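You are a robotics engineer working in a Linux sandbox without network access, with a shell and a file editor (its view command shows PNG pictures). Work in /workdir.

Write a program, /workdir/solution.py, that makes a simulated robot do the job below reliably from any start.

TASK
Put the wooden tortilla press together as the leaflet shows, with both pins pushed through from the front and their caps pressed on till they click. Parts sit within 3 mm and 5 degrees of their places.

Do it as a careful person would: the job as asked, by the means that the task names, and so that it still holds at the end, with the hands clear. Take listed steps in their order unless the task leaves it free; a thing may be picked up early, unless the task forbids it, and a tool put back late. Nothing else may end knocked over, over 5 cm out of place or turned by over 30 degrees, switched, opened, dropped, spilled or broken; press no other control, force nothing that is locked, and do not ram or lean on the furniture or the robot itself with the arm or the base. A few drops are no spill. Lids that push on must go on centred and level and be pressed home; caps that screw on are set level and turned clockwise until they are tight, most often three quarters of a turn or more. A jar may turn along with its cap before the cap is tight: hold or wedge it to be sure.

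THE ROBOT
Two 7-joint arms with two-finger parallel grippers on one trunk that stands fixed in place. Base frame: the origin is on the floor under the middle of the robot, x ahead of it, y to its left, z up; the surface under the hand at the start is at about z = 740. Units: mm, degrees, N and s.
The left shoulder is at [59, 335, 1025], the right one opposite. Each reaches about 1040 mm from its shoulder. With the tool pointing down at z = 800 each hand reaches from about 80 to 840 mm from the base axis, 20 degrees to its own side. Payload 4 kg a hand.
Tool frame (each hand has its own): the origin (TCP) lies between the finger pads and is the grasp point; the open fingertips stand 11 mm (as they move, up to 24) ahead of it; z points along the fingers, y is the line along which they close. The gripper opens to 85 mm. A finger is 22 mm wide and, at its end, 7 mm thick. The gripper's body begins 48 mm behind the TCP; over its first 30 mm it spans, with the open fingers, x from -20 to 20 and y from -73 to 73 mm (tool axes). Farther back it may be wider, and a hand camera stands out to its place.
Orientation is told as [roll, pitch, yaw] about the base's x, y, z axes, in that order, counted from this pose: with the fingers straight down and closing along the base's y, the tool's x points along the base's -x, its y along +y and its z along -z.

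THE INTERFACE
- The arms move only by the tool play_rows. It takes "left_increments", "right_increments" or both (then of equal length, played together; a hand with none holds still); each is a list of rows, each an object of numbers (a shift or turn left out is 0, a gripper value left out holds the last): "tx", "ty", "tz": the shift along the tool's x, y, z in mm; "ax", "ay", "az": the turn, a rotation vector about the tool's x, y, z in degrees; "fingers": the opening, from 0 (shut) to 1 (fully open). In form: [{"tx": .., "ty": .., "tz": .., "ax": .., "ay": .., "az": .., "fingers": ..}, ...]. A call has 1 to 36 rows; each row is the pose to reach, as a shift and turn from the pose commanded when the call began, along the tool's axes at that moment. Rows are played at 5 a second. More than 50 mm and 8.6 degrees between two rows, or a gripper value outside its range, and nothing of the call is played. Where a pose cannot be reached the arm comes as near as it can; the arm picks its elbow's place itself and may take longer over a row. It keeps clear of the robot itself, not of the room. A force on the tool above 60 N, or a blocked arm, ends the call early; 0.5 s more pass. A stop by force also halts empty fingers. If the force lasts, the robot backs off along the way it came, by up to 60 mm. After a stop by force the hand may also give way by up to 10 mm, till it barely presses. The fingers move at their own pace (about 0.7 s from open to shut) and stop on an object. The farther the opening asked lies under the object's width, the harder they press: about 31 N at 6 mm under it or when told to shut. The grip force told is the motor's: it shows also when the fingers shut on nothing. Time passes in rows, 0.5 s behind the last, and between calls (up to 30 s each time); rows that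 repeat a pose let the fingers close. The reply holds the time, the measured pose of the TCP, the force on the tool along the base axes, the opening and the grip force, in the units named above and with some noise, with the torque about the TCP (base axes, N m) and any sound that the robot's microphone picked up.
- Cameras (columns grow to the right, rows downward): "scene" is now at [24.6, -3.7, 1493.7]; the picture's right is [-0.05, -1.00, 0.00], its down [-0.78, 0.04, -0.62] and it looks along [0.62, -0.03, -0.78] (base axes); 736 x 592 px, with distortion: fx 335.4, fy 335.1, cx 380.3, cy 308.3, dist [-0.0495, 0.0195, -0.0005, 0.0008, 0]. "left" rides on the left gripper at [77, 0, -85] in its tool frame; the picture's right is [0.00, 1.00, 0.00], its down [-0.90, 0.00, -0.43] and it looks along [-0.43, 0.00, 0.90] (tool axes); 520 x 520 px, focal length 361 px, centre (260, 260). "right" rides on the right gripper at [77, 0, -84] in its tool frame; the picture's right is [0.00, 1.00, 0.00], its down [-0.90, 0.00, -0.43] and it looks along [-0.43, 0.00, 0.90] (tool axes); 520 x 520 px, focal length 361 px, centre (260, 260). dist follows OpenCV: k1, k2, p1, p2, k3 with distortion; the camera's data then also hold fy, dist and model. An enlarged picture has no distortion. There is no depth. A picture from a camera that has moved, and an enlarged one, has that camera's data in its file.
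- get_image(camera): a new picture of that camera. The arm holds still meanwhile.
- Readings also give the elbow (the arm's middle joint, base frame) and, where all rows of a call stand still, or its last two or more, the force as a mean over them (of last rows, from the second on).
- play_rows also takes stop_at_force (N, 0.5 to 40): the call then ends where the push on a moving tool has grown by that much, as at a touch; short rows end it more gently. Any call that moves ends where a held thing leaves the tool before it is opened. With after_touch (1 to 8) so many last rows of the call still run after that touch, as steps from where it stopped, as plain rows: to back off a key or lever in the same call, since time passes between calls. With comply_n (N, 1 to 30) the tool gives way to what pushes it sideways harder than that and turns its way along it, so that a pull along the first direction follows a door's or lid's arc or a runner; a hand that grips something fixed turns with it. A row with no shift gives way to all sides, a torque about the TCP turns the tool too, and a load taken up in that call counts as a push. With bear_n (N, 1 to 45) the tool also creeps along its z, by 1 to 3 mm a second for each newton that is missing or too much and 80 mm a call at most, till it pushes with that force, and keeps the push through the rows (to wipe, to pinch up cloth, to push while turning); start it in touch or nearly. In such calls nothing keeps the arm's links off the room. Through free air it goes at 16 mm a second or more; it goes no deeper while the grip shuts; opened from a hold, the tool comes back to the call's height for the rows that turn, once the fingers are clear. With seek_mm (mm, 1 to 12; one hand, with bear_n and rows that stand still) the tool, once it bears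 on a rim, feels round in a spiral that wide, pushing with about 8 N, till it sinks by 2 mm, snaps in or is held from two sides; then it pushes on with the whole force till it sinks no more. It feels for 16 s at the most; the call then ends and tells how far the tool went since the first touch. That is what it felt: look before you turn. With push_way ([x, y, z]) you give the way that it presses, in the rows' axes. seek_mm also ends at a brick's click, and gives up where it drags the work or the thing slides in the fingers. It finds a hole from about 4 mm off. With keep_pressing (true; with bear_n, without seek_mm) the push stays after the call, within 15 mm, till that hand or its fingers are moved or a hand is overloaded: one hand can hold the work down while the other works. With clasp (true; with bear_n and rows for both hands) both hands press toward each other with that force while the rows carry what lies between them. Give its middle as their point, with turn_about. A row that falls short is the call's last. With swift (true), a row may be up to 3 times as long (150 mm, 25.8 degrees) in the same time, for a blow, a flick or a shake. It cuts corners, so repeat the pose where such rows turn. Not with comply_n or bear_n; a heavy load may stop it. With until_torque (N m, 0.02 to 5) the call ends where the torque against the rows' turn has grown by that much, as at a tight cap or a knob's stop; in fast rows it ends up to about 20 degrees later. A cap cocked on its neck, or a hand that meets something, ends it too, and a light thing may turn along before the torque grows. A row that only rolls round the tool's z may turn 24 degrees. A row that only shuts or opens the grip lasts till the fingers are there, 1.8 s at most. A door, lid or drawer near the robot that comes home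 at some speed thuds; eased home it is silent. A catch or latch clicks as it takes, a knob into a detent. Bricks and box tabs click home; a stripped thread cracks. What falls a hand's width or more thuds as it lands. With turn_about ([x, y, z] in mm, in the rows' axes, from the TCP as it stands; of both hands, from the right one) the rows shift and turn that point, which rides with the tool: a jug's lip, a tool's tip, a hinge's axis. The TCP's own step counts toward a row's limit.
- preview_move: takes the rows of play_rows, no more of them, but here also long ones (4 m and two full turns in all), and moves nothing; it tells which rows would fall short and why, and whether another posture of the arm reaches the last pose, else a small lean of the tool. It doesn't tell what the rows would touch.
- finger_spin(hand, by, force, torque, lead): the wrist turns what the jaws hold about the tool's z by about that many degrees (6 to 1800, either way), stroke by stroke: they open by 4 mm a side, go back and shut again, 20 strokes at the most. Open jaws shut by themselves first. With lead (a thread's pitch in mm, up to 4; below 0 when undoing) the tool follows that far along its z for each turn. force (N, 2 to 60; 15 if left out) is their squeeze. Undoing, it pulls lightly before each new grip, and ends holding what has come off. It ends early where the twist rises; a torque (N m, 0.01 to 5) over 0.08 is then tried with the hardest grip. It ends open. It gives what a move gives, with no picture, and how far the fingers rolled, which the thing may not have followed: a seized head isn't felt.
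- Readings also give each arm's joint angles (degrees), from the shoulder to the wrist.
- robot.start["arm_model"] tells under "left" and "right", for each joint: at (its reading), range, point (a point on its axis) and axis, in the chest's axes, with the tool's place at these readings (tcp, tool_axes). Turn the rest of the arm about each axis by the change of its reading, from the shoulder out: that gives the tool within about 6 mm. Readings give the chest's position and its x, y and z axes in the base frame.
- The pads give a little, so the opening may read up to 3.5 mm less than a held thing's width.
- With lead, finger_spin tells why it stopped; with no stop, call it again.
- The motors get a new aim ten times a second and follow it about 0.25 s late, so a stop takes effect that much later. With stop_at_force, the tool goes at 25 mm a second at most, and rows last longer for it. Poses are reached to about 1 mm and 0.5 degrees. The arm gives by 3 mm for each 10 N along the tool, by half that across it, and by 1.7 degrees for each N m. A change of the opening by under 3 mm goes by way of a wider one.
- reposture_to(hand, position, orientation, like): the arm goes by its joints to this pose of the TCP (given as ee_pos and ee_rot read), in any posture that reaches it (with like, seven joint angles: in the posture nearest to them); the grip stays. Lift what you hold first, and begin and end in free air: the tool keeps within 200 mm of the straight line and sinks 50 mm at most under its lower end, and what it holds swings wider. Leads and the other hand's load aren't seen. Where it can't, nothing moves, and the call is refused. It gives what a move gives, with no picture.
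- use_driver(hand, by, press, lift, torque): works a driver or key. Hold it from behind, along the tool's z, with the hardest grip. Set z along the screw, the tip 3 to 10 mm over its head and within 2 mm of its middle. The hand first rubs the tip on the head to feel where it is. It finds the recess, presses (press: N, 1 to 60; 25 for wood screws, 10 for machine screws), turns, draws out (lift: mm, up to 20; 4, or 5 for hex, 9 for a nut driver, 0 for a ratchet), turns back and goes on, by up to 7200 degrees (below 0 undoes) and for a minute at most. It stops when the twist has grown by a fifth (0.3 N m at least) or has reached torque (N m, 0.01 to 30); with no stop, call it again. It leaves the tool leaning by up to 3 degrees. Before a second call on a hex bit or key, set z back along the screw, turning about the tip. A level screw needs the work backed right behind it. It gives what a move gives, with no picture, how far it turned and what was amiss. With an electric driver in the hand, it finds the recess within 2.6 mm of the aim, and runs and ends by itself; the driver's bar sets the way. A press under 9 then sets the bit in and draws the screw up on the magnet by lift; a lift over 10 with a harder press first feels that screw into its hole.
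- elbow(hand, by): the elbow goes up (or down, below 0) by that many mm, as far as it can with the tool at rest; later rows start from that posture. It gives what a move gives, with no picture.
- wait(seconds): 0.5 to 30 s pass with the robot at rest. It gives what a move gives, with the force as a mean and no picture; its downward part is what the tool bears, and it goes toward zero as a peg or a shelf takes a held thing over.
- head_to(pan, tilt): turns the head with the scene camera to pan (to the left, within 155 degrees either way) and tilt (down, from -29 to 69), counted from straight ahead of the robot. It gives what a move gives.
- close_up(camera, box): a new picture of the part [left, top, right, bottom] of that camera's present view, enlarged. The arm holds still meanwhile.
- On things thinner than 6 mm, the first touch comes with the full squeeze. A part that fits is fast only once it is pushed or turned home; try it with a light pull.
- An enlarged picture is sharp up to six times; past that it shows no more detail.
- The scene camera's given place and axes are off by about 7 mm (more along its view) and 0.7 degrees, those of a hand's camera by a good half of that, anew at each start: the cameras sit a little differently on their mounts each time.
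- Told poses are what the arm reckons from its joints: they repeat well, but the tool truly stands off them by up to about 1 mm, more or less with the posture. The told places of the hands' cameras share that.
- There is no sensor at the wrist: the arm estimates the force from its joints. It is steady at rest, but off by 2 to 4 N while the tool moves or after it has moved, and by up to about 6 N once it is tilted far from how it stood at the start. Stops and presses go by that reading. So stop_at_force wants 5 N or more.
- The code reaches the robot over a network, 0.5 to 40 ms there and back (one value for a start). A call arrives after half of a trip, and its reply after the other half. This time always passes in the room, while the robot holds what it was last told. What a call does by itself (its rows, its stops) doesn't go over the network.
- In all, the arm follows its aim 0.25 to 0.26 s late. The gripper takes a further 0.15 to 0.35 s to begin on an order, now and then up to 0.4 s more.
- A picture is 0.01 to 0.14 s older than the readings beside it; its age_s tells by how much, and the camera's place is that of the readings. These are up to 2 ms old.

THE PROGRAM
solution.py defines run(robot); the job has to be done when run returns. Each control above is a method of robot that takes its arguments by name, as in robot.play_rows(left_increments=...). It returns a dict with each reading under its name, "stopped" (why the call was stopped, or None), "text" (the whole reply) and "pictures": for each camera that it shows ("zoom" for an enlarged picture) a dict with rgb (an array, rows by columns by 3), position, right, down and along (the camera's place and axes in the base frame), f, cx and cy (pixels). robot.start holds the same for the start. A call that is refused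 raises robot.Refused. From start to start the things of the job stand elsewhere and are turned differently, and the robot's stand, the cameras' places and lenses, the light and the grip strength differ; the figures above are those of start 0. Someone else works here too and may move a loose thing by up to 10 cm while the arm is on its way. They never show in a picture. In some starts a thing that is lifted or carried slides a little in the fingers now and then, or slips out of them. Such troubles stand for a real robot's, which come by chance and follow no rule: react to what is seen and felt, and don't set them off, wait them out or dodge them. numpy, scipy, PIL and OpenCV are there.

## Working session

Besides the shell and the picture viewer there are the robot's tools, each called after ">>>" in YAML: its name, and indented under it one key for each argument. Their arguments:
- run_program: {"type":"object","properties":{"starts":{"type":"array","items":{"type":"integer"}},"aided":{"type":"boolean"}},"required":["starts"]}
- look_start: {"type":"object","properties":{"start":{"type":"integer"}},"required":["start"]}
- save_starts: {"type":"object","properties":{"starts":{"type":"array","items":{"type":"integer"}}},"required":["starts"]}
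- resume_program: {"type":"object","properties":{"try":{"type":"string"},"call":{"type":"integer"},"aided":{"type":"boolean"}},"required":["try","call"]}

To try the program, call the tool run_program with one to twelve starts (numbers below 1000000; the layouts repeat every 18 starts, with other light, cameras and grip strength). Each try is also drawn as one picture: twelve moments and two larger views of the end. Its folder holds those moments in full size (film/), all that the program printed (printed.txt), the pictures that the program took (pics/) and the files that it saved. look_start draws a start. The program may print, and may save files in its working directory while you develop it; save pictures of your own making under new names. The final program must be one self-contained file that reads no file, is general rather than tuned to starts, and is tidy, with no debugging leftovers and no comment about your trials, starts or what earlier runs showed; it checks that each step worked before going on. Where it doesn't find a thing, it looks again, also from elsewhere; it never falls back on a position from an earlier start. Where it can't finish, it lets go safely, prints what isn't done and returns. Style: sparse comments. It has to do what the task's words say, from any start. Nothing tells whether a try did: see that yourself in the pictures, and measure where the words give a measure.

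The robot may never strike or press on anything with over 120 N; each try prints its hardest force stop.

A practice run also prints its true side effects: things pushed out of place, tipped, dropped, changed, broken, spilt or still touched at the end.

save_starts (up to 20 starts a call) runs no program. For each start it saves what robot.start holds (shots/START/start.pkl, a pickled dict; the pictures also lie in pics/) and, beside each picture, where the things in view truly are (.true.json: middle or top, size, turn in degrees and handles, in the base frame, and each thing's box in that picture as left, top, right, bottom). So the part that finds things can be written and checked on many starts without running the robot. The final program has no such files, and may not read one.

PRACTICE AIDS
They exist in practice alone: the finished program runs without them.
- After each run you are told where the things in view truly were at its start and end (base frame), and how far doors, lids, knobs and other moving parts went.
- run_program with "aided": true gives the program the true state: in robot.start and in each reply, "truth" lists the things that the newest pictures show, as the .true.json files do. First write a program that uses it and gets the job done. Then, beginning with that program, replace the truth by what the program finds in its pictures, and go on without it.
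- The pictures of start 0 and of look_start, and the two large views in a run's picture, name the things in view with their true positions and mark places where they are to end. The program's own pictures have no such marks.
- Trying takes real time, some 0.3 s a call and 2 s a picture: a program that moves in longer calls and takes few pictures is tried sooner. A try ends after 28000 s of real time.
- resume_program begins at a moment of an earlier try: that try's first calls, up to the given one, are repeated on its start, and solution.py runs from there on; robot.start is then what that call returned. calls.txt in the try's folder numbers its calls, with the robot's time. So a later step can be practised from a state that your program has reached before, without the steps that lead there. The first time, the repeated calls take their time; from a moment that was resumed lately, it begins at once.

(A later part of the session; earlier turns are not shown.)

```bash
cd /workdir/dev; cat c_search.py d_kin.py e_hand.py
```

```text
# ---------------------------------------------------------------- searching pictures by colour

# Log ratios red/green and green/blue, counted from those of the table.
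PAINTS = {"table": (0, 0), "grey": (0.26, 0.17), "pale": (0.40, 0.41), "wood": (0.61, 0.52),
          "dark": (0.60, 0.31), "red": (1.05, 0.25)}
# How much a pixel of each of those colours speaks for a surface of this paint.
EVIDENCE = {"table": (1, -1, -1, -1, -1, -1), "any": (-1, 1, 1, 1, 1, 1), "pale": (-1, -0.4, 1, -0.8, -0.8, -1),
            "wood": (-1, -0.8, -0.4, 1, 0.2, 0), "dark": (-1, -0.5, -0.5, -0.2, 1, 0), "red": (-1, -1, -1, -0.8, 0, 1)}


def chroma(view):
    r, g, b = cv2.split(np.log(cv2.GaussianBlur(view.rgb.astype(np.float32), (0, 0), 0.8) + 4))
    return cv2.merge([r - g, g - b])


def table_colour(view):
    """The colour of the table, taken from the bluest part of the work area."""
    pixels = view.project(box(np.arange(300, 850, 6), np.arange(-500, 500, 6), (TABLE,)))
    u, v = pixels[view.inside(pixels)].astype(int).T
    colours = chroma(view)[v, u]
    warmth = colours.sum(1)
    return np.median(colours[warmth < np.percentile(warmth, 10) + 0.12], axis=0)


def silhouette(view, bodies, grow=0.0):
    """The pixels that (solid, pose) pairs cover, grown by so many mm."""
    mask = np.zeros(view.rgb.shape[:2], np.uint8)
    for solid, T in bodies:
        points = carry(T, solid.points)
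        if ((points - view.pose[:3, 3]) @ view.pose[:3, 2]).max() > 10:
            hull = cv2.convexHull(np.clip(view.project(points), -3000, 3000).round().astype(np.int32))
            cv2.fillConvexPoly(mask, hull, 1)
            if grow:
                cv2.polylines(mask, [hull], True, 1, int(np.clip(2 * grow * view.pixels_per_mm(points).min(), 1, 99)))
    return mask > 0


def solids_of(bodies):
    return [(solid, T) for shape, T in bodies for solid in shape.solids]


def paint_maps(view, white):
    """For each paint, how sure each pixel is to show it, from -1 to 1."""
    colours = chroma(view) - white
    distance = np.stack([((colours - np.float32(paint)) ** 2).sum(2) for paint in PAINTS.values()])
    likely = np.exp((distance.min(0) - distance) / 0.012)
    maps = dict(zip(EVIDENCE, np.tensordot(list(EVIDENCE.values()), likely / likely.sum(0), 1).astype(np.float32)))
    light = tones(view.smooth)[..., 0] / 0.6
    dim = np.clip((np.percentile(light, 70) - light - 0.65) / 0.3, -0.6, 1)
    maps["dark"] += dim * likely[3] / likely.sum(0)
    return maps


def stencils(pieces, T, eye, centre, step, half):
    """Per paint, weights for what the (solid, paint) pieces cover on the level of centre; and for a ring round it."""
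    label = np.zeros((2 * half + 1, 2 * half + 1), np.uint8)
    names = list(dict.fromkeys(paint for _, paint in pieces))
    for solid, paint in pieces:
        rays = carry(T, solid.points) - eye
        flat = eye + rays * ((centre[2] - eye[2]) / np.minimum(rays[:, 2:], -1.0)) - centre
        hull = cv2.convexHull(np.clip(16 * (flat[:, :2] / step + half), -9999, 9999).astype(np.int32))
        cv2.fillConvexPoly(label, hull, names.index(paint) + 1, shift=4)
    ring = (cv2.dilate(label, np.ones((7, 7))) > 0) & (label == 0)
    masks = {paint: np.float32(label == i + 1) for i, paint in enumerate(names)}
    total = sum(np.sqrt(mask.sum()) for mask in masks.values())
    inside = {paint: mask / (np.sqrt(mask.sum() + 1) * total) for paint, mask in masks.items()}
    return inside, np.float32(ring / ring.sum())


def search(view, maps, kind, lying, floor, middle, reach, allowed):
    """Scored poses where the colours look like the kind lying that way on that floor."""
    eye, shape = view.pose[:3, 3], kind.shape
    corners = carry(lying, shape.corners - shape.middle)
    z, height = floor - corners[:, 2].min(), np.ptp(corners[:, 2])
    length = np.linalg.norm(corners[:, :2], axis=1).max()
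    step = max(1.5, shape.radius / 25)
    slant = (np.linalg.norm(middle[:2] - eye[:2]) + reach / 2) / max(eye[2] - z - height / 2, 50)
    half = int((length + 0.6 * height * min(slant, 2.5)) / step) + 5
    count = int(reach / step)
    x, y = np.meshgrid(*(c + step * np.arange(-count - half, count + half + 1) for c in middle[:2]))
    grid = np.dstack([x, y, np.full_like(x, z)])
    pixels = view.project(grid).astype(np.float32)
    blur = max(0.3, 0.4 * step * view.pixels_per_mm(grid[half + count, half + count]))
    flat = {paint: cv2.remap(cv2.GaussianBlur(maps[paint], (0, 0), min(blur, 8)), pixels, None, cv2.INTER_LINEAR)
            for paint in {paint for _, paint in kind.pieces}}
    grid = grid[half:-half, half:-half]
    near = cv2.blur(np.max(list(flat.values()), 0), (5, 5))[half:-half, half:-half]
    promising = (near > -0.05) & allowed(grid) & (cv2.dilate(near, np.ones((half, half))) > 0.35)
    tile = int(np.clip(10 * step * (eye[2] - z) / height, 40, 300) / step)
    period = min([360] + [abs(heading(R[:3, 0])) for R in (lying @ S @ inv(lying) for S in kind.alike[1:])
                          if R[2, 2] > 0.99])
    found = []
    for i, j in itertools.product(range(0, len(grid), tile), repeat=2):
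        rows, columns = np.nonzero(promising[i:i + tile, j:j + tile])
        if not len(rows):
            continue
        top, bottom, left, right = i + rows.min(), i + rows.max() + 1, j + columns.min(), j + columns.max() + 1
        cells = grid[top:bottom, left:right]
        centre = cells.mean((0, 1))
        patches = {paint: m[top:bottom + 2 * half, left:right + 2 * half] for paint, m in flat.items()}
        for yaw in np.arange(0, period - 1, np.clip(np.degrees(1.8 * step / length), 4, 15)):
            local = turn(Z, yaw) @ lying @ shift(*-shape.middle)
            inside, ring = stencils(kind.pieces, shift(*centre) @ local, eye, centre, step, half)
            score = sum(cv2.matchTemplate(patches[paint], weights, cv2.TM_CCORR) for paint, weights in inside.items())
            score -= cv2.matchTemplate(np.maximum(patches[kind.pieces[0][1]], 0), ring, cv2.TM_CCORR)
            score *= promising[top:bottom, left:right]
            peaks = (score > 0.1) & (score == cv2.dilate(score, np.ones((9, 9))))
            found += [(s, shift(*p) @ local) for s, p in zip(score[peaks], cells[peaks])]
    return found

# ---------------------------------------------------------------- arm postures

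def spin(axes, angles):
    """Rotation matrices for arrays of unit axes and angles in radians."""
    return Rotation.from_rotvec(axes * angles[:, None]).as_matrix()


class Arm:
    """Kinematics of one arm: a shoulder, an elbow and a wrist of three joints."""

    def __init__(self, model, chest, side):
        self.side = side
        self.at = np.array(model["at"], float)
        self.range = np.array(model["range"], float)
        self.points = carry(chest, model["point"])
        self.axes = unit(np.array(model["axis"], float) @ chest[:3, :3].T)
        tool = shift(*model["tcp"])
        tool[:3, :3] = Rotation.from_matrix(np.array(model["tool_axes"], float).T).as_matrix()
        self.tool = chest @ tool
        (straight,), (points,), (axes,) = self.forward(np.zeros((1, 7)))
        self.signs = np.sign([axes[i, 1 if i % 2 else 2] for i in range(7)])
        self.straight = straight[:3, :3]
        self.shoulder = points[1]
        self.upper, self.fore = points[3, 2] - points[1, 2], points[5, 2] - points[3, 2]
        self.hand = straight[2, 3] - points[5, 2]

    def forward(self, q):
        """Tool poses, joint points and joint axes for rows of joint angles."""
        R, p = np.tile(np.eye(3), (len(q), 1, 1)), np.zeros((len(q), 3))
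        points, axes = np.zeros((2, len(q), 7, 3))
        for i in range(7):
            points[:, i], axes[:, i] = R @ self.points[i] + p, R @ self.axes[i]
            R = R @ spin(self.axes[i], np.radians(q[:, i] - self.at[i]))
            p = points[:, i] - R @ self.points[i]
        T = np.tile(np.eye(4), (len(q), 1, 1))
        T[:, :3, :3], T[:, :3, 3] = R @ self.tool[:3, :3], R @ self.tool[:3, 3] + p
        return T, points, axes

    def tool_at(self, q):
        return self.forward(q[None])[0][0]

    def settle(self, q, goal, rounds=3):
        """The nearest postures that reach the goal, and how far each misses it."""
        for left in range(rounds, -1, -1):
            T, points, axes = self.forward(q)
            twist = Rotation.from_matrix(goal[:3, :3] @ T[:, :3, :3].transpose(0, 2, 1)).as_rotvec()
            miss = np.c_[goal[:3, 3] - T[:, :3, 3], 300 * twist]
            if not left:
                return q, np.linalg.norm(miss, axis=1)
            J = np.concatenate([np.cross(axes, T[:, None, :3, 3] - points), 300 * axes], 2)
            gain = np.linalg.solve(J.transpose(0, 2, 1) @ J + 100 * np.eye(6), miss[..., None])
            q = q + np.degrees(J @ gain)[..., 0]

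    def follow(self, q, poses):
        """Postures along a chain of poses, or None where a joint comes to its end."""
        chain = []
        for T in poses:
            (q,), (miss,) = self.settle(q[None], T, 2)
            if miss > 4 or self.room(q).min() < 2:
                return None
            chain.append(q)
        return np.array(chain)

    def room(self, q):
        return np.minimum(q - self.range[:, 0], self.range[:, 1] - q)

    def postures(self, goal):
        """Postures that about reach the goal, with the elbow at various places."""
        wrist = goal[:3, 3] - self.hand * goal[:3, 2]
        span = np.linalg.norm(wrist - self.shoulder)
        if not abs(self.upper - self.fore) + 20 < span < self.upper + self.fore - 2:
            return np.zeros((0, 7))
        way = (wrist - self.shoulder) / span
        out = (span ** 2 + self.upper ** 2 - self.fore ** 2) / (2 * span)
        up = unit(Z - way * way[2])
        swing = np.radians(np.arange(-96, 97, 12.0))[:, None]
        elbow = out * way + np.sqrt(self.upper ** 2 - out ** 2) * (np.cos(swing) * up + np.sin(swing) * np.cross(way, up))
        a, R = np.zeros((len(swing), 7)), np.eye(3)[None]
        for i, link in ((0, elbow), (2, span * way - elbow), (4, goal[None, :3, 2])):
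            v = (R.transpose(0, 2, 1) @ unit(link)[..., None])[..., 0]
            a[:, i], a[:, i + 1] = np.arctan2(v[:, 1], v[:, 0]), np.arccos(np.clip(v[:, 2], -1, 1))
            R = R @ spin(Z, a[:, i]) @ spin(Y, a[:, i + 1])
        rest = R.transpose(0, 2, 1) @ goal[:3, :3] @ self.straight.T
        a[:, 6] = np.arctan2(rest[:, 1, 0], rest[:, 0, 0])
        for i in (0, 2, 4):
            flipped = a.copy()
            flipped[:, [i, i + 2]] += np.pi
            flipped[:, i + 1] *= -1
            a = np.vstack([a, flipped])
        q = (np.degrees(a) * self.signs + 180) % 360 - 180
        return q[(self.room(q).min(1) > 3) & (q[:, 5] > 8)]

    def strain(self, q):
        """How awkward postures are: joints near their ends, singular, or an elbow low or inward."""
        elbow = self.forward(q)[1][:, 3]
        cost = (np.clip(1 - self.room(q) / (30, 25, 30, 14, 30, 16, 30), 0, 1) ** 2).sum(1) * 3
        cost += 2 * np.clip(1 - np.abs(q[:, 5]) / 30, 0, 1) ** 2 + 2 * np.clip(1 - q[:, 3] / 30, 0, 1) ** 2
        cost += (np.maximum(0, 1330 - elbow[:, 2]) / 250) ** 2
        cost += (np.maximum(0, 300 - self.side * elbow[:, 1]) / 150) ** 2
        cost += (np.maximum(0, self.side * elbow[:, 1] - 560) / 200) ** 2
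        return cost + 0.6 * (q[:, 1] < 0) + 0.3 * (np.abs(q[:, [2, 4]]) / 120).sum(1)



# ---------------------------------------------------------------- moving and looking

SCATTER = np.array([0.7, 0.7, 0.7, 0.15, 0.15, 0.15])


class Trouble(Exception):
    """A step did not work out; it can be tried again."""


class Refusal(Trouble):
    """The robot would not make a move."""


class Link:
    """The robot's controls and its latest readings."""

    def __init__(self, robot):
        self.robot, self.readings, self.clicks = robot, robot.start, 0

    def call(self, control, **arguments):
        try:
            reply = getattr(self.robot, control)(**arguments)
        except self.robot.Refused as refusal:
            raise Refusal(f"{control} was refused: {refusal}") from None
        if "left_ee_pos" in reply:
            self.readings = reply
        self.clicks += bool(re.search(r"heard:.*(snap|click)", reply["text"]))
        return reply


class Camera:
    """One of the cameras, with what has been measured of its mount and its colours."""

    def __init__(self, link, name, hand=None):
        self.link, self.name, self.hand = link, name, hand
        self.mount = np.eye(4)
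        self.first = View(link.robot.start["pictures"][name], self)
        self.white = table_colour(self.first)
        self.seat = self.first.told if hand is None else inv(hand.pose) @ self.first.told

    @property
    def pose(self):
        return (SAME if self.hand is None else self.hand.pose) @ self.seat @ self.mount

    def shoot(self, points=None):
        """A picture, enlarged to show just these points if that gains much."""
        size = self.first.size
        if points is not None:
            pixels = np.clip(self.first.project(points, self.pose), 0, size)
            share = max(((np.ptp(pixels, axis=0) + 16) / size).max(), 0.17)
            if share < 0.7:
                corner = np.clip((pixels.min(0) + pixels.max(0) - share * size) / 2, 0, size - share * size)
                frame = [int(value) for value in (*corner, *(corner + share * size))]
                return View(self.link.call("close_up", camera=self.name, box=frame)["pictures"]["zoom"], self)
        return View(self.link.call("get_image", camera=self.name)["pictures"][self.name], self)


class Hand:
    """One arm with its gripper and camera."""

    def __init__(self, link, name, side):
        self.link, self.name = link, name
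        chest = shift(*link.readings["chest position"])
        self.arm = Arm(link.readings["arm_model"][name], chest, side)
        self.camera = Camera(link, name, self)
        self.load, self.grip, self.hold = None, None, None
        self.escape, self.aim, self.hub = [], self.pose, None

    @property
    def pose(self):
        T = shift(*self.link.readings[self.name + "_ee_pos"])
        T[:3, :3] = Rotation.from_euler("xyz", self.link.readings[self.name + "_ee_rot"], degrees=True).as_matrix()
        return T @ DOWN

    @property
    def joints(self):
        return np.array(self.link.readings[self.name + "_joint angles"], float)

    @property
    def width(self):
        return float(np.clip(self.link.readings[self.name + "_width"], 0, 85))

    @property
    def force(self):
        return np.array(self.link.readings[self.name + "_ft_force"], float)

    def bodies(self):
        """The gripper, then the rest of the arm."""
        points = self.arm.forward(self.joints[None])[1][0]
        out = [(gripper(round(self.width)), self.pose), (WRIST, self.pose)]
        for shape, start, end in ((UPPER_ARM, points[1], points[3]), (FOREARM, points[3], points[5])):
            way = unit(end - start)
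            out.append((shape, shift(*start) @ turn(unit(np.cross(Z, way)), np.degrees(np.arccos(way[2])))))
        return out

    def balls(self, postures, width=None, load=None):
        """Centres (per posture) and radii of balls that fill the arm and a (shape, pose) load."""
        T, points, _ = self.arm.forward(postures)
        local = hand_balls(self.width if width is None else width)
        if load:
            wire = load[0].wire[np.unique((load[0].wire / 14).round(), axis=0, return_index=True)[1]]
            local = np.vstack([local, np.c_[carry(load[1], wire), np.full(len(wire), 3)]])
        t = np.linspace(0.2, 1, 5)[:, None]
        links = [points[:, [i]] * (1 - t) + points[:, [j]] * t for i, j in ((5, 3), (3, 1))]
        centres = np.concatenate([local[:, :3] @ T[:, :3, :3].transpose(0, 2, 1) + T[:, None, :3, 3], *links], 1)
        return centres, np.r_[local[:, 3], np.full(10, 58)]

    def burden(self):
        return self.load and (self.load.kind.shape, self.load.local)

    def command(self, control, **arguments):
        """Runs a control and notices if the load is lost meanwhile."""
        reply = self.link.call(control, **arguments)
        if self.load and ("left the tool" in (reply["stopped"] or "") or self.width < self.grip.width - 5):
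            thing, self.load = self.load, None
            thing.lose()
            raise Trouble(f"the {thing.kind.name} slipped out of the fingers")
        return reply

    def move(self, *goals, pace=30.0, touch=None):
        """Goes straight through the tool poses, `pace` mm a row; tells whether it was stopped by a touch."""
        poses = tween([self.pose, *goals], pace)
        poses.append(poses[-1])
        for i in range(0, len(poses), 36):
            # Rows count from the last aim; only a miss beyond the arm's usual scatter is made up for.
            start = self.pose @ nudge(np.clip(step_between(self.pose, self.aim), -SCATTER, SCATTER))
            rows = [dict(zip(("tx", "ty", "tz", "ax", "ay", "az"), map(float, step_between(start, T))))
                    for T in poses[i:i + 36]]
            reply = self.command("play_rows", **{self.name + "_increments": rows},
                                 **({"stop_at_force": touch} if touch else {}))
            self.aim = self.pose if reply["stopped"] else poses[i:i + 36][-1]
            if reply["stopped"] and touch:
                return True
            if reply["stopped"] or "out of reach" in reply["text"]:
                raise Trouble(f"the {self.name} hand did not get there: {reply['stopped'] or 'out of reach'}")
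        return False

    def swing(self, posture, tool=None):
        """Goes to a posture by its joints; a swing that is refused is halved, and a short one is done in rows."""
        goal = self.arm.tool_at(posture) if tool is None else tool
        angles = Rotation.from_matrix((goal @ DOWN)[:3, :3]).as_euler("xyz", degrees=True)
        try:
            reply = self.command("reposture_to", hand=self.name, position=goal[:3, 3].tolist(),
                                 orientation=angles.tolist(), like=posture.tolist())
        except Refusal:
            LOG.note('   refused swing', self.name, self.joints, posture)  #DEV
            path = np.linspace(self.joints, posture, 9)
            if np.abs(posture - self.joints).max() > 50:
                self.swing(path[4])
                self.swing(posture, goal)
            else:
                self.move(*self.arm.forward(path[1:-1])[0], goal)
            return
        self.aim = goal
        if reply["stopped"]:
            raise Trouble(f"the {self.name} arm was stopped: {reply['stopped']}")

    def open_to(self, width):
        if self.load or abs(self.width - width) > 3:
            self.link.call("play_rows", **{self.name + "_increments": [{"fingers": min(width / 85, 1.0)}] * 2})
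        self.load = None

    def shut_on(self, thing, grip):
        self.link.call("play_rows", **{self.name + "_increments": [{"fingers": 0.0}] * 3})
        if abs(self.width - grip.width) > 3.5:
            self.open_to(max(self.width, grip.width) + 14)
            raise Trouble(f"the fingers missed the {thing.kind.name}")
        self.grip = grip

    def seize(self, thing, grip):
        """Grips a thing; `hold` is how it lies in the fingers as long as it has not slid."""
        self.shut_on(thing, grip)
        thing.parent, thing.local = self, inv(grip.pose)
        self.load, self.hold = thing, thing.local
```

```bash
cd /workdir/dev; cat f_bench.py
```

```text
# ---------------------------------------------------------------- knowing where things are

# How far a pose may be off, in mm along and degrees about x, y and z.
ON_TABLE = (12, 12, 1, 0.2, 0.2, 12)
ROUGHLY = (12, 12, 8, 1, 1, 12)
ANYHOW = (12, 12, 8, 12, 12, 12)
ROLLED = (12, 12, 1, 0.6, 0.6, 12)
HELD = (0.7, 0.4, 0.7, 0.5, 0.7, 0.5)
SLID = (3, 0.5, 3, 0.6, 6, 0.6)
NUDGED = (4, 4, 0.4, 0.1, 0.1, 2)
IN_SEAT = (2, 2, 1.5, 1.2, 1.2, 1.2)
ARM_ERROR = (0.3, 0.3, 0.3, 0.04, 0.04, 0.04)
SCENE_ERROR = (1, 1, 1.5, 0.04, 0.04, 0.1)
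MOUNT_ERROR = (6, 6, 9, 0.7, 0.7, 0.7)


class Thing:
    """A thing on the table (no parent), in a hand or seated on the base; `local` is None while it is lost."""

    def __init__(self, kind):
        self.kind, self.parent, self.local = kind, None, None
        self.last_seen, self.tumbled = None, False

    @property
    def pose(self):
        return self.local if self.parent is None else self.parent.pose @ self.local

    @property
    def middle(self):
        return carry(self.pose, self.kind.shape.middle)

    @property
    def corners(self):
        return carry(self.pose, self.kind.shape.corners)

    def put(self, pose, parent=None):
        self.parent, self.local = parent, pose if parent is None else inv(parent.pose) @ pose

    def lose(self):
        if self.local is not None:
            self.last_seen = self.pose
        self.parent, self.local, self.tumbled = None, None, bool(self.kind.grips)


def levelled(kind, pose):
    """The pose put flat on the table, with its place and heading kept."""
    x, y, _ = carry(pose, kind.shape.middle)
    lying = min((R @ S for R in kind.lyings for S in kind.alike), key=lambda R: np.linalg.norm(R[2, :3] - pose[2, :3]))
    T = turn(Z, heading((pose @ inv(lying))[:3, 0])) @ lying @ shift(*-kind.shape.middle)
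    return shift(x, y, TABLE - carry(T, kind.shape.corners)[:, 2].min()) @ T


def unrolled(pose):
    """The same pose of a round thing, with its y axis level."""
    return pose @ turn(X, np.degrees(np.arctan2(-pose[2, 1], pose[2, 2])))


def nearest_alike(kind, pose, like):
    if kind.round:
        D = inv(pose) @ like
        return pose @ turn(X, np.degrees(np.arctan2(D[2, 1] - D[1, 2], D[1, 1] + D[2, 2])))
    return min((pose @ S for S in kind.alike), key=lambda T: apart(T, like)[1])


def misfit(seat, pose):
    """By how many mm along the base's axes, and by how many degrees, a pose on the base is off the seat."""
    return pose[:3, 3] - seat.pose[:3, 3], apart(pose, nearest_alike(seat.kind, seat.pose, pose))[1]


def sits(seat, pose):
    offset, angle = misfit(seat, pose)
    return (np.abs(offset) < (2.2, 16 if seat.kind is PIN else 2.5, 2.2)).all() and angle < 3.5


def cube(point, half):
    return np.asarray(point) + box(*[(-half, half)] * 3)


class Bench:
    """The things on the table, and the looks that keep their poses true."""

    def __init__(self, robot):
        self.link = Link(robot)
        self.hands = [Hand(self.link, "left", 1), Hand(self.link, "right", -1)]
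        self.scene = Camera(self.link, "scene")
        self.things = [Thing(kind) for kind in (BASE, LID, REST, LEVER, LEAFLET, POST, POST, BLOCK, BLOCK, PIN, PIN, CAP, CAP)]
        self.base, _, self.rest, _, self.leaflet = self.things[:5]
        self.table, self.calibrated = None, False

    def other(self, hand):
        return self.hands[hand is self.hands[0]]

    def known(self, *but):
        return [thing for thing in self.things if thing.local is not None and thing not in but]

    def bodies(self, *but):
        return [(thing.kind.shape, thing.pose) for thing in self.known(*but)]

    def tall(self):
        return [(TRUNK, SAME)] + [(LEAFLET.shape, thing.pose) for thing in self.known() if thing is self.leaflet]

    def seat_under(self, kind, pose):
        """The seat that a part at this pose is in, fully or partly."""
        for seat in SEATS:
            if seat.kind is kind:
                offset, angle = misfit(seat, inv(self.base.pose) @ pose)
                way = np.array(seat.way[0])
                if angle < 12 and np.linalg.norm(offset - way * np.clip(offset @ way / (way @ way), 0, 1)) < 6:
                    return seat
        return None

    def look(self, camera, points=None):
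        view = camera.shoot(points)
        view.screens = [body for hand in self.hands for body in hand.bodies()[:1 if hand is camera.hand else None]]
        LOG.view(self, view)  #DEV
        return view

    def measure(self, views, spreads, guesses=None, reach=5.0, jitters=None, camera=None):
        """Fits things, with what is seated on them, to the views; `poses` of the result holds their new local poses.

        Each view may be off by its jitter, and the mount of `camera` is measured too if that is given.
        """
        starts = {thing: (guesses or {}).get(thing, thing.local) for thing in spreads}
        pivots = {thing: (0, 0, 12) if thing.parent in self.hands else carry(starts[thing], thing.kind.shape.middle)
                  for thing in spreads}
        shown = list(spreads) + [thing for thing in self.known(*spreads) if thing.parent in spreads]
        tools = {hand: hand.pose for hand in self.hands}

        def poses(x):
            return {thing: about(pivots[thing], nudge(v)) @ starts[thing] for thing, v in zip(spreads, x.reshape(-1, 6))}

        def layout(x):
            local, errors = poses(x), x.reshape(-1, 6)[len(spreads):]
            frames = {None: SAME, self.base: local.get(self.base, self.base.local), **tools}
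            bodies = [(thing.kind.shape, frames[thing.parent] @ local.get(thing, thing.local)) for thing in shown]
            return [(view.told @ view.camera.mount @ nudge(errors[-1] + error), bodies) for view, error in zip(views, errors)]

        spread = [*spreads.values(), *(jitters or [np.zeros(6)] * len(views)), MOUNT_ERROR if camera else np.zeros(6)]
        fit = Fit(views, layout, np.hstack(spread), self.bodies(*shown), reach)
        fit.poses = poses(fit.x)
        fit.mount = camera and camera.mount @ nudge(fit.x[-6:])
        return fit

    def adopt(self, fit):
        for thing, local in fit.poses.items():
            thing.local = local
        LOG.fit(self, fit)  #DEV

    def outline_table(self, view):
        blue = paint_maps(view, self.scene.white)["table"] > 0
        labels = cv2.connectedComponents(blue.astype(np.uint8))[1]
        pixels = view.project(box(np.arange(350, 800, 10), np.arange(-400, 400, 10), (TABLE,)))
        u, v = pixels[view.inside(pixels)].astype(int).T
        top = np.argwhere(labels == 1 + np.bincount(labels[v, u], minlength=2)[1:].argmax())[:, ::-1]
        rim = view.at_height(cv2.convexHull(top.astype(np.int32))[:, 0], TABLE)
        self.table = Solid(np.vstack([rim + 900 * Z, rim - 900 * Z]))
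        for hand in self.hands:
            hand.hub = np.array([rim[:, 0].min() + 200, 0.6 * hand.arm.shoulder[1], TABLE])

    def evidence(self, view, thing):
        """The paint maps, blanked where the robot or another thing accounts for them."""
        view.pose = view.told @ view.camera.mount
        maps = paint_maps(view, view.camera.white)
        blank = silhouette(view, solids_of(view.screens), 3)
        if view.camera is self.scene:
            top = Solid(np.vstack([self.table.points * (1, 1, 0) + z * Z for z in (TABLE - 1, TABLE)]))
            maps["any"] *= silhouette(view, [(top, SAME)])
        for other in self.known(thing):
            for solid, paint in other.kind.pieces[:len(other.kind.shape.solids)]:
                covered = silhouette(view, [(solid, other.pose)], 2)
                if paint == "any":
                    blank |= covered
                for name in {paint, "any"}:
                    maps[name][covered] = 0
        return {name: np.where(blank, 0, m) for name, m in maps.items()}

    def agreement(self, view, thing, pose):
        """How well the colours bear out this pose (-1 to 1), and the share of the thing that is in sight."""
        maps = paint_maps(view, view.camera.white)
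        eye, values, seen = view.pose[:3, 3], [], []
        for solid, paint in thing.kind.pieces[:len(thing.kind.shape.solids)]:
            blend = np.random.default_rng(0).dirichlet(np.full(len(solid.points), 1.5 / len(solid.points)), 60)
            points = carry(pose, blend @ solid.points)
            pixels = view.project(points)
            shown = view.inside(pixels) & ((points - eye) @ view.pose[:3, 2] > 15)
            shown &= ~hidden(points, eye, view.screens, 4) & ~hidden(points, eye, self.bodies(thing), -1)
            u, v = pixels[shown].round().astype(int).T
            values += list(np.max([maps[name][v, u] for name in {paint, thing.kind.pieces[-1][1]}], 0))
            seen += list(shown)
        return np.sum(values) / max(len(values), 5), np.mean(seen)

    def floors(self, thing):
        """Heights that the thing may lie on, each with a test for the points over it."""
        others = [other for other in self.known(thing) if other.parent not in self.hands]
        flat = [other for other in others if other.kind in (BASE, LID, REST)]

        def over(other, grid, z):
            return other.kind.shape.solids[0].gap(carry(inv(other.pose), grid * (1, 1, 0) + z * Z))

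        def free(grid):
            return np.all([self.table.gap(grid) < 0] + [over(other, grid, TABLE + 5) > 0 for other in flat], 0)

        yield TABLE, free
        for other in flat if thing.tumbled or thing.kind.round else ():
            top = carry(other.pose, other.kind.shape.solids[0].points)[:, 2].max()
            yield top, lambda grid, other=other, top=top: over(other, grid, top - 4) < 0

    def guesses(self, thing, views, middle, reach):
        """Scored poses round a point at which the colours of the views suggest the thing."""
        kind, found, guesses = thing.kind, [], []
        for view in views:
            maps = self.evidence(view, thing)
            for lying in kind.lyings if thing.tumbled else kind.lyings[:1]:
                for floor, allowed in self.floors(thing):
                    found += search(view, maps, kind, lying, floor, np.asarray(middle, float), reach, allowed)
        for score, pose in sorted(found, key=lambda pair: -pair[0]):
            gaps = [apart(T @ shift(*kind.shape.middle), nearest_alike(kind, pose, T) @ shift(*kind.shape.middle))
                    for _, T in guesses]
            if score > 0.5 * max(pair[0] for pair in guesses[:1] or [(0,)]) and all(d > 15 or a > 20 for d, a in gaps):
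                guesses.append((score, pose))
            if len(guesses) == (12 if thing.tumbled else 7):
                break
        if thing.tumbled:
            seats = [self.base.pose @ seat.pose for seat in SEATS if seat.kind is kind]
            for pose in [thing.last_seen if thing.local is None else thing.pose, *seats]:
                agreement = max(self.agreement(view, thing, pose)[0] for view in views)
                guesses += [(0.5 * agreement, pose)] * int(agreement > 0.2)
        return guesses

    def seek(self, thing, views, middle, reach, closer=None):
        """Searches the views round a point and fits the likeliest poses, on `closer` views if given."""
        kind, best, guesses = thing.kind, None, self.guesses(thing, views, middle, reach)
        spreads = [self.freedom(thing)] + [ANYHOW] * thing.tumbled
        for (score, pose), spread in itertools.product(guesses, spreads):
            fit = self.measure(closer or views, {thing: spread}, {thing: pose}, max(5, kind.shape.radius / 12))
            fit.merit = fit.quality + 0.5 * score - 0.1 * (spread is ANYHOW)
            LOG.verbose and LOG.note('   try', round(score, 2), round(fit.quality, 2), fit.x[:6], [np.round(self.agreement(v, thing, fit.poses[thing]), 2) for v in fit.views], self.plausible(thing, fit))  #DEV
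            if (fit.quality > (0.3 if kind is LEAFLET else 0.5) and (best is None or fit.merit > best.merit)
                    and self.plausible(thing, fit)):
                best = fit
        LOG.note('seek', kind.name, [round(float(g[0]), 2) for g in guesses], best and round(best.quality, 2))  #DEV
        if best is None:
            return False
        if thing.local is not None:
            best.poses[thing] = nearest_alike(kind, best.poses[thing], thing.local)
        self.adopt(best)
        return True

    def freedom(self, thing):
        if not self.calibrated or thing.kind is LEAFLET:
            return ROUGHLY
        return ROLLED if thing.kind.round else ON_TABLE

    def plausible(self, thing, fit):
        """Whether the fitted pose shows the thing's colours and is not inside another thing."""
        pose = fit.poses[thing]
        looks = np.array([self.agreement(view, thing, pose) for view in fit.views])
        others = [other for other in self.known(thing) if other.parent is not thing]
        if self.calibrated and self.seat_under(thing.kind, pose):
            others = [other for other in others if other.kind is thing.kind]
        return (looks[:, 0] @ looks[:, 1] > 0.35 * looks[:, 1].sum()
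                and all(clearance(thing.kind.shape, pose, other.kind.shape, other.pose) > -6 for other in others))

    def confirm(self, thing, views):
        """Refines a loose thing's pose, searching its surroundings if it has tumbled or been moved."""
        if not thing.tumbled:
            guess = thing.local if thing.kind.round else levelled(thing.kind, thing.local)
            fit = self.measure(views, {thing: self.freedom(thing)}, {thing: guess}, 8)
            if fit.quality > 0.72 and self.plausible(thing, fit):
                self.adopt(fit)
                return True
            LOG.fit(self, fit, 'rejected')  #DEV
            thing.tumbled = True
        return self.seek(thing, views, thing.middle, 130)

    def review(self, view):
        """Notices loose things that are not where they were; finds them again or marks them as lost."""
        view.pose = view.told @ view.camera.mount
        for thing in self.known():
            if thing.parent is None and thing.kind is not LEAFLET:
                agreement, seen = self.agreement(view, thing, thing.pose)
                small = thing.kind.shape.radius * view.pixels_per_mm(thing.middle) < 25 and thing.kind.round
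                if seen > 0.5 and agreement < 0.1 and not small:
                    LOG.note('review: missing', thing.kind.name, agreement, seen)  #DEV
                    if not self.seek(thing, [view], thing.middle, 130):
                        thing.lose()

    def tiles(self):
        """Enlarged scene pictures that together show the table."""
        return [self.look(self.scene, box((270, 950), (y - 230, y + 230), (TABLE, TABLE + 60))) for y in (380, 30, -320)]

    def survey(self, things):
        """Finds these things as they were laid out."""
        whole = self.look(self.scene)
        self.scene.white = table_colour(whole)
        self.outline_table(whole)
        tiles = self.tiles()
        for thing in things:
            views = tiles if thing.kind in (BLOCK, POST) else [whole]
            self.seek(thing, views, (650, 50, TABLE), 700, [whole] if thing.kind is LEAFLET else tiles)

    def stock_rest(self):
        """Expects the pins and caps in the cradles of their rest."""
        for kind, cradles in CRADLES.items() if self.rest.local is not None else ():
            for thing, cradle in zip([thing for thing in self.things if thing.kind is kind], cradles):
                thing.put(self.rest.pose @ cradle)
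```

```bash
cd /workdir/dev; cat g_plan.py
```

```text
# ---------------------------------------------------------------- planning

CRUISE = TABLE + 140
REGRIP = 3.0
PARK = np.array([-72, 4.5, 3.6, 95.5, 0, 80, 135.0])

# A leg is a chain of tool poses from a stance out into free air, with the arm's postures along it.
Leg = namedtuple("Leg", "poses postures")
Stance = namedtuple("Stance", "cost tool empty laden backing", defaults=(None, None))
Plan = namedtuple("Plan", "cost thing hand grip source target onward")


def tilt(tool):
    return np.degrees(np.arccos(np.clip(-tool[2, 2], -1, 1)))


def lowest(tool, width, load=None):
    balls = hand_balls(width)
    z = (carry(tool, balls[:, :3])[:, 2] - balls[:, 3]).min()
    return min(z, carry(tool @ load[1], load[0].corners)[:, 2].min() - 3) if load else z


def aloft(hand, tool, width, load=None):
    """The tool raised over all the parts and drawn in: to the shoulder, or with a load away from the table's edges."""
    inward = ((hand.hub if load else hand.arm.shoulder) - tool[:3, 3]) * (1, 1, 0)
    inward /= max(np.linalg.norm(inward), 100)
    return shift(*(max(0.0, CRUISE - lowest(tool, width, load)) * (Z + 0.35 * inward))) @ tool


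def crowding(shapes, tools, bodies):
    """A cost for how near (shape, pose in the tool, margin) triples come to the table and to the bodies."""
    gaps = np.full(len(bodies) + 1, 12.0)
    for T, (shape, local, margin) in itertools.product(tools, shapes):
        pose = T @ local
        gaps[-1] = min(gaps[-1], carry(pose, shape.corners)[:, 2].min() - TABLE - margin)
        for i, body in enumerate(bodies):
            extra = margin + 12 * (body[0] is LEAFLET.shape)
            gaps[i] = clearance(shape, pose, *body, gaps[i] + extra) - extra
        if gaps.min() < 1.2:
            return np.inf
    return 0.5 * ((1 - gaps / 12) ** 2).sum()


def hand_shapes(width):
    return [(gripper(round(width)), SAME, 0), (WRIST, SAME, 7)]


def ball_gaps(balls, bodies=(), other=None):
    """The least gap between an arm's balls and each body, and then another arm's balls."""
    centres, radii = balls
    gaps = [(shape.gap(carry(inv(T), centres)) - radii).min() for shape, T in bodies]
    if other:
        between = cdist(centres.reshape(-1, 3), other[0].reshape(-1, 3))
        gaps.append((between - np.tile(radii, len(centres))[:, None] - np.tile(other[1], len(other[0]))).min())
    return np.array(gaps)


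def ease(hand, tool):
    """The least that it can cost to hold the tool like this."""
    postures = hand.arm.postures(tool) if tilt(tool) < 78 else ()
    return hand.arm.strain(postures).min() + 0.5 * (tilt(tool) / 45) ** 2 if len(postures) else np.inf


def stances(hand, tool, ways):
    """Stances at the tool pose from which the arm can follow each of the ways, the easiest first."""
    postures = hand.arm.postures(tool)
    for q in postures[np.argsort(hand.arm.strain(postures))[:7]] if len(postures) else ():
        legs = []
        for poses in ways:
            chain = hand.arm.follow(q, [tool, *tween([tool, *poses], 45)])
            if chain is None or ball_gaps(hand.balls(chain), [(TRUNK, SAME)])[0] < 10:
                break
            legs.append(Leg(poses, chain))
        else:
            strain = hand.arm.strain(np.vstack([leg.postures for leg in legs]))
            yield Stance((strain[0] + strain.max()) / 2 + 0.5 * (tilt(tool) / 45) ** 2, tool, *legs)


class Site:
    """A pose at which a part is taken or left, and the shifts that lead it from there into free air."""

    def __init__(self, bench, thing, pose, way=(40 * Z,), taken=False, level=False, seat=None):
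        kind = thing.kind
        self.bench, self.kind, self.way, self.seat = bench, kind, way, seat
        self.spare = 16 if taken else 8
        self.bodies = bench.bodies(thing)
        self.loose = [(other.kind.shape, other.pose) for other in bench.known(thing, bench.base, bench.rest)
                      if other.parent is None]
        pose = unrolled(pose) if kind.round else pose
        self.poses = [pose] if (level if kind.round else taken) else [pose @ S for S in kind.alike]
        self.leans = (0, 7, -7, 14, -14) if taken and not level and kind in (LID, LEVER) else (0,)
        self.options, self.stance, self.backings = map(functools.cache, (self.options, self.stance, self.backings))

    def options(self, hand, grip):
        """(Least cost, part pose, lean) for a grip, the cheapest first."""
        out = [(ease(hand, pose @ grip.pose @ turn(X, lean)) + abs(lean) / 5, pose, lean)
               for pose in self.poses for lean in self.leans]
        return sorted((option for option in out if option[0] < np.inf), key=lambda option: option[0])

    def least(self, hand, grip):
        return min((option[0] for option in self.options(hand, grip.lead)), default=np.inf)

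    def stance(self, hand, grip):
        best = None
        for least, pose, lean in self.options(hand, grip.lead):
            if best and least > best.cost - 0.1:
                break
            stance = self.try_out(hand, grip, pose, pose @ grip.pose @ turn(X, lean))
            if stance and (not best or stance.cost + abs(lean) / 5 < best.cost):
                best = stance._replace(cost=stance.cost + abs(lean) / 5)
        return best

    def try_out(self, hand, grip, pose, tool):
        opening, load = grip.width + self.spare, (self.kind.shape, inv(grip.pose))
        empty, laden = [tool @ shift(0, 0, -70)], [shift(*offset) @ tool for offset in self.way]
        empty.append(aloft(hand, empty[-1], opening))
        laden.append(aloft(hand, laden[-1], grip.width, load))
        cost = crowding(hand_shapes(grip.width), [tool, *tween([tool, *laden], 25)], self.bodies)
        if cost < np.inf:
            cost = max(cost, crowding(hand_shapes(opening), [tool, *tween([tool, *empty], 18)], self.bodies))
        if cost == np.inf or min(clearance(shape, tool, self.kind.shape, pose) - margin
                                 for shape, _, margin in hand_shapes(grip.width + 12)) < 1:
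            return None
        if self.seat:
            cost += crowding([(*load, 0)], tween([tool, *laden], 25), self.loose)
            cost += self.blindness(hand, grip, shift(*self.way[self.seat.hover]) @ tool)
        for stance in stances(hand, tool, (empty, laden)) if cost < np.inf else ():
            if self.seat and self.kind is CAP:
                backing = self.backing(hand, grip, stance)
                if backing is None:
                    continue
                stance = stance._replace(backing=backing, cost=stance.cost + backing.cost)
            return stance._replace(cost=stance.cost + cost)
        return None

    def blindness(self, hand, grip, tool):
        """A cost if the hand's camera can't see the part's leading end from here."""
        eye, pose = tool @ hand.camera.seat, tool @ inv(grip.pose)
        spots = carry(pose, self.kind.key)
        shown = hand.camera.first.inside(hand.camera.first.project(spots, eye), 25)
        shown &= ~hidden(spots, eye[:3, 3], [(gripper(grip.width), tool), (self.kind.shape, pose), *self.bodies], -0.5)
        return 2.0 * (1 - min(1.0, 2 * shown.mean()))

    def backing(self, hand, grip, stance):
        """The other hand's best stance behind the pin's head that keeps clear of this one."""
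        other = self.bench.other(hand)
        balls = hand.balls(np.vstack([stance.empty.postures, stance.laden.postures]), grip.width + self.spare)
        for backing in self.backings(other):
            gap = ball_gaps(other.balls(backing.empty.postures, 0), other=balls)[0]
            if gap > 15:
                return backing._replace(cost=backing.cost + max(0.0, 1 - gap / 50))
        return None

    def backings(self, hand):
        """Stances in which the shut fingertips touch the head of the pin that is to be capped."""
        head = self.poses[0] @ shift(-CAP_DEPTH - 22, 0, 2)
        tip, out = box((-11, 11), (-7, 7), (fingertip(0),)), []
        for bearing, slope, roll in itertools.product(range(-60, 61, 30), range(15, 76, 15), range(0, 360, 90)):
            way = turn(Z, bearing) @ turn(Y, -slope) @ turn(Z, roll) @ DOWN
            corners = carry(way, tip)
            tool = head @ shift(*-corners[corners[:, 0] > corners[:, 0].max() - 1].mean(0)) @ way
            back = shift(*(-22 * head[:3, 0])) @ tool
            poses = [back, back @ shift(0, 0, -50), aloft(hand, back @ shift(0, 0, -50), 0)]
            if ease(hand, tool) < np.inf:
                cost = crowding(hand_shapes(0), [shift(*(-3 * head[:3, 0])) @ tool, *tween([tool, *poses], 22)],
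                                [body for body in self.bodies if body[0] is not PIN.shape]) + (bearing / 60) ** 2
                found = itertools.islice(stances(hand, tool, [poses]), 3) if cost < np.inf else ()
                out += [stance._replace(cost=stance.cost + cost) for stance in found]
        return sorted(out, key=lambda stance: stance.cost)


def seat_site(bench, thing, seat):
    base = bench.base.pose
    return Site(bench, thing, base @ seat.pose, np.array(seat.way) @ base[:3, :3].T, seat=seat)


def best_plan(thing, holds, source, goals, setbacks):
    """The cheapest move with one of the (hand, grip) pairs to one of the (site, plan from there on) goals."""
    options, best = [], None
    for hand, grip in holds:
        for site, onward in goals if source.least(hand, grip) < np.inf else ():
            extra = grip.cost + 1.5 * setbacks[hand, grip.lead] + (onward.cost + REGRIP if onward else 0)
            options.append((source.least(hand, grip) + site.least(hand, grip) + extra, extra, hand, grip, site, onward))
    for least, extra, hand, grip, site, onward in sorted(options, key=lambda option: option[0]):
        limit = best.cost if best else np.inf
        if least >= limit - 0.3:
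            break
        start = source.stance(hand, grip)
        end = start and start.cost + site.least(hand, grip) + extra < limit and site.stance(hand, grip)
        if end and start.cost + end.cost + extra < limit:
            best = Plan(start.cost + end.cost + extra, thing, hand, grip, start, end, onward)
    return best


def last_move(plan):
    return last_move(plan.onward) if plan.onward else plan


def spare_poses(bench, thing, lying=SAME):
    """Poses on free parts of the table to put a thing down at, the handiest first."""
    kind, bodies, given = thing.kind, bench.bodies(thing), []
    grid = box(np.arange(300, 800, 25), np.arange(-525, 526, 25), (TABLE,))
    half = kind in (BLOCK, POST) and lying[2, 2] > 0.7
    flat = levelled(kind, lying)
    flat = shift(*-carry(flat, kind.shape.middle) * (1, 1, 0)) @ flat
    for spot, yaw in itertools.product(grid[np.argsort(np.linalg.norm(grid - (440, 0, 0), axis=1))],
                                       range(0, 180 if half else 360, 45)):
        if all(yaw != turned or np.linalg.norm(spot - place) > 110 for place, turned in given):
            pose, margin = shift(*spot[:2]) @ turn(Z, yaw) @ flat, 60 if kind.round else 22
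            if (bench.table.gap(carry(pose, kind.shape.corners)).max() < -margin
                    and bench.table.gap(spot) < -90
                    and all(clearance(kind.shape, pose, *body, margin + 1) > margin for body in bodies)):
                given.append((spot, yaw))
                yield pose


def plan_transfer(bench, thing, source, target, setbacks):
    """The first move on a thing's way to the target: straight there, or to where it can be gripped better.

    A fallen thing may have to be turned as it lies before it can be set upright.
    """
    holds, goals = list(itertools.product(bench.hands, thing.kind.grips)), [(target, None)]
    best = best_plan(thing, holds, source, goals, setbacks)
    fallen = not thing.kind.round and abs(thing.pose[2, 2]) < 0.7
    for layer, lying in enumerate([SAME, thing.pose][:1 + fallen]):
        if best and best.cost < 9 + 6 * layer or not any(source.stance(*hold) for hold in holds):
            break
        onwards = ((pose, best_plan(thing, holds, Site(bench, thing, pose, taken=True, level=True), goals, setbacks))
                   for pose in itertools.islice(spare_poses(bench, thing, lying), 60))
        stations = ((Site(bench, thing, pose, level=True), onward) for pose, onward in onwards if onward)
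        goals = goals + list(itertools.islice(stations, 20))
        best = best_plan(thing, holds, source, goals, setbacks)
    return best


def handier_shift(bench):
    """A shift over free table that brings the base well nearer to where both hands work with ease, if there is one."""
    base, middle = bench.base.pose, np.array([520, 0])
    loose = [(thing.kind.shape, thing.pose) for thing in bench.known(bench.base) if thing.parent is None]
    room = [clearance(BASE.shape, base, *body, 25) - 1 for body in loose]

    def gain(offset):
        return np.linalg.norm(base[:2, 3] - middle) - np.linalg.norm(base[:2, 3] + offset[:2] - middle)

    offsets = box(range(-105, 106, 15), range(-105, 106, 15), (0,))
    for offset in sorted(offsets, key=lambda offset: 0.3 * np.linalg.norm(offset) - gain(offset)):
        if gain(offset) > 25 and all(clearance(BASE.shape, T, *body, 25) > gap
                                     for T in tween([base, shift(*offset) @ base], 15) for body, gap in zip(loose, room)):
            return offset
    return None


def vantages(bench, hand, point, distance):
    """(Cost, posture, tool) triples with which the hand's camera looks at the point from over all the parts."""
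    out = []
    for slant, roll in itertools.product([0 * X, *(a * turn(Z, b)[:3, 0] for a in (22, 42) for b in range(0, 360, 60))],
                                         range(0, 360, 40)):
        tool = shift(*point) @ turn(slant) @ turn(Z, roll) @ DOWN @ shift(0, 0, -distance) @ inv(hand.camera.seat)
        tool = aloft(hand, tool, hand.width)
        postures = hand.arm.postures(tool)
        if len(postures) and tilt(tool) < 55:
            strain = hand.arm.strain(postures)
            q = postures[strain.argmin()]
            if ball_gaps(hand.balls(q[None]), bench.tall()).min() > 35:
                out.append((strain.min() + 0.5 * (tilt(tool) / 45) ** 2, q, tool))
    return out


def connect(start, goal, free):
    """Postures that join two others by free straight steps: a tree grows from each end till they meet."""
    chance, trees = np.random.default_rng(0), [[[start]], [[goal]]]
    for spread in np.linspace(4, 50, 1500):
        aim = start + (goal - start) * chance.uniform() + chance.normal(0, spread, 7) * (1, 0.7, 1, 0.7, 1, 0.7, 1)
        paths = [min(tree, key=lambda path: np.linalg.norm(path[-1] - aim)) for tree in trees]
        reached = [free(aim, aim) and free(path[-1], aim) for path in paths]
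        if all(reached):
            return paths[0] + [aim] + paths[1][::-1]
        for tree, path in itertools.compress(zip(trees, paths), reached):
            tree.append(path + [aim])
    return None


def route(bench, hand, goal):
    """Postures that lead to the goal over all the parts, clear of the leaflet, the trunk and the other arm.

    If it can be done, a load is carried low and well inside the table's edges.
    """
    start, other = hand.joints, bench.other(hand)
    theirs = other.balls(other.joints[None], load=other.burden())

    def gaps(postures):
        centres, radii = balls = hand.balls(postures, load=hand.burden())
        out = [*ball_gaps(balls, bench.tall(), theirs) - 35, (centres[..., 2] - radii).min() - CRUISE + 12]
        if hand.load:
            middle = (hand.arm.forward(postures)[0] @ hand.load.local @ np.r_[hand.load.kind.shape.middle, 1])[:, :3]
            out += [-130 - bench.table.gap(middle).max(), CRUISE + 120 - middle[:, 2].max()]
        return np.array(out)

    def free(a, b):
        return hand.arm.room(b).min() > 2 and (gaps(np.linspace(a, b, int(np.abs(b - a).max() / 3) + 2)) >= wanted).all()

    def swings(a, b):
        path = hand.arm.forward(np.linspace(a, b, 15))[0][:, :3, 3]
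        off = np.linalg.norm(path - np.linspace(path[0], path[-1], 15), axis=1).max()
        if off < 170 and path[:, 2].min() > min(path[0, 2], path[-1, 2]) - 35:
            return [b]
        return swings(a, (a + b) / 2) + swings((a + b) / 2, b)

    hard = len(bench.tall()) + 2
    if gaps(goal[None])[hard - 2] < -35:
        raise Trouble(f"the {other.name} arm is in the way")
    wanted = np.minimum(0, gaps(np.array([start, goal])) - 5)
    for slack in (0, 60, np.inf) if hand.load else (0,):
        wanted[hard:] -= slack
        if stops := [start, goal] if free(start, goal) else connect(start, goal, free):
            out, at = [], 0
            while at < len(stops) - 1:
                ahead = next(i for i in range(len(stops) - 1, at, -1) if i == at + 1 or free(stops[at], stops[i]))
                out, at = out + swings(stops[at], stops[ahead]), ahead
            return out
    raise Trouble(f"the {hand.name} arm has no free way")
```

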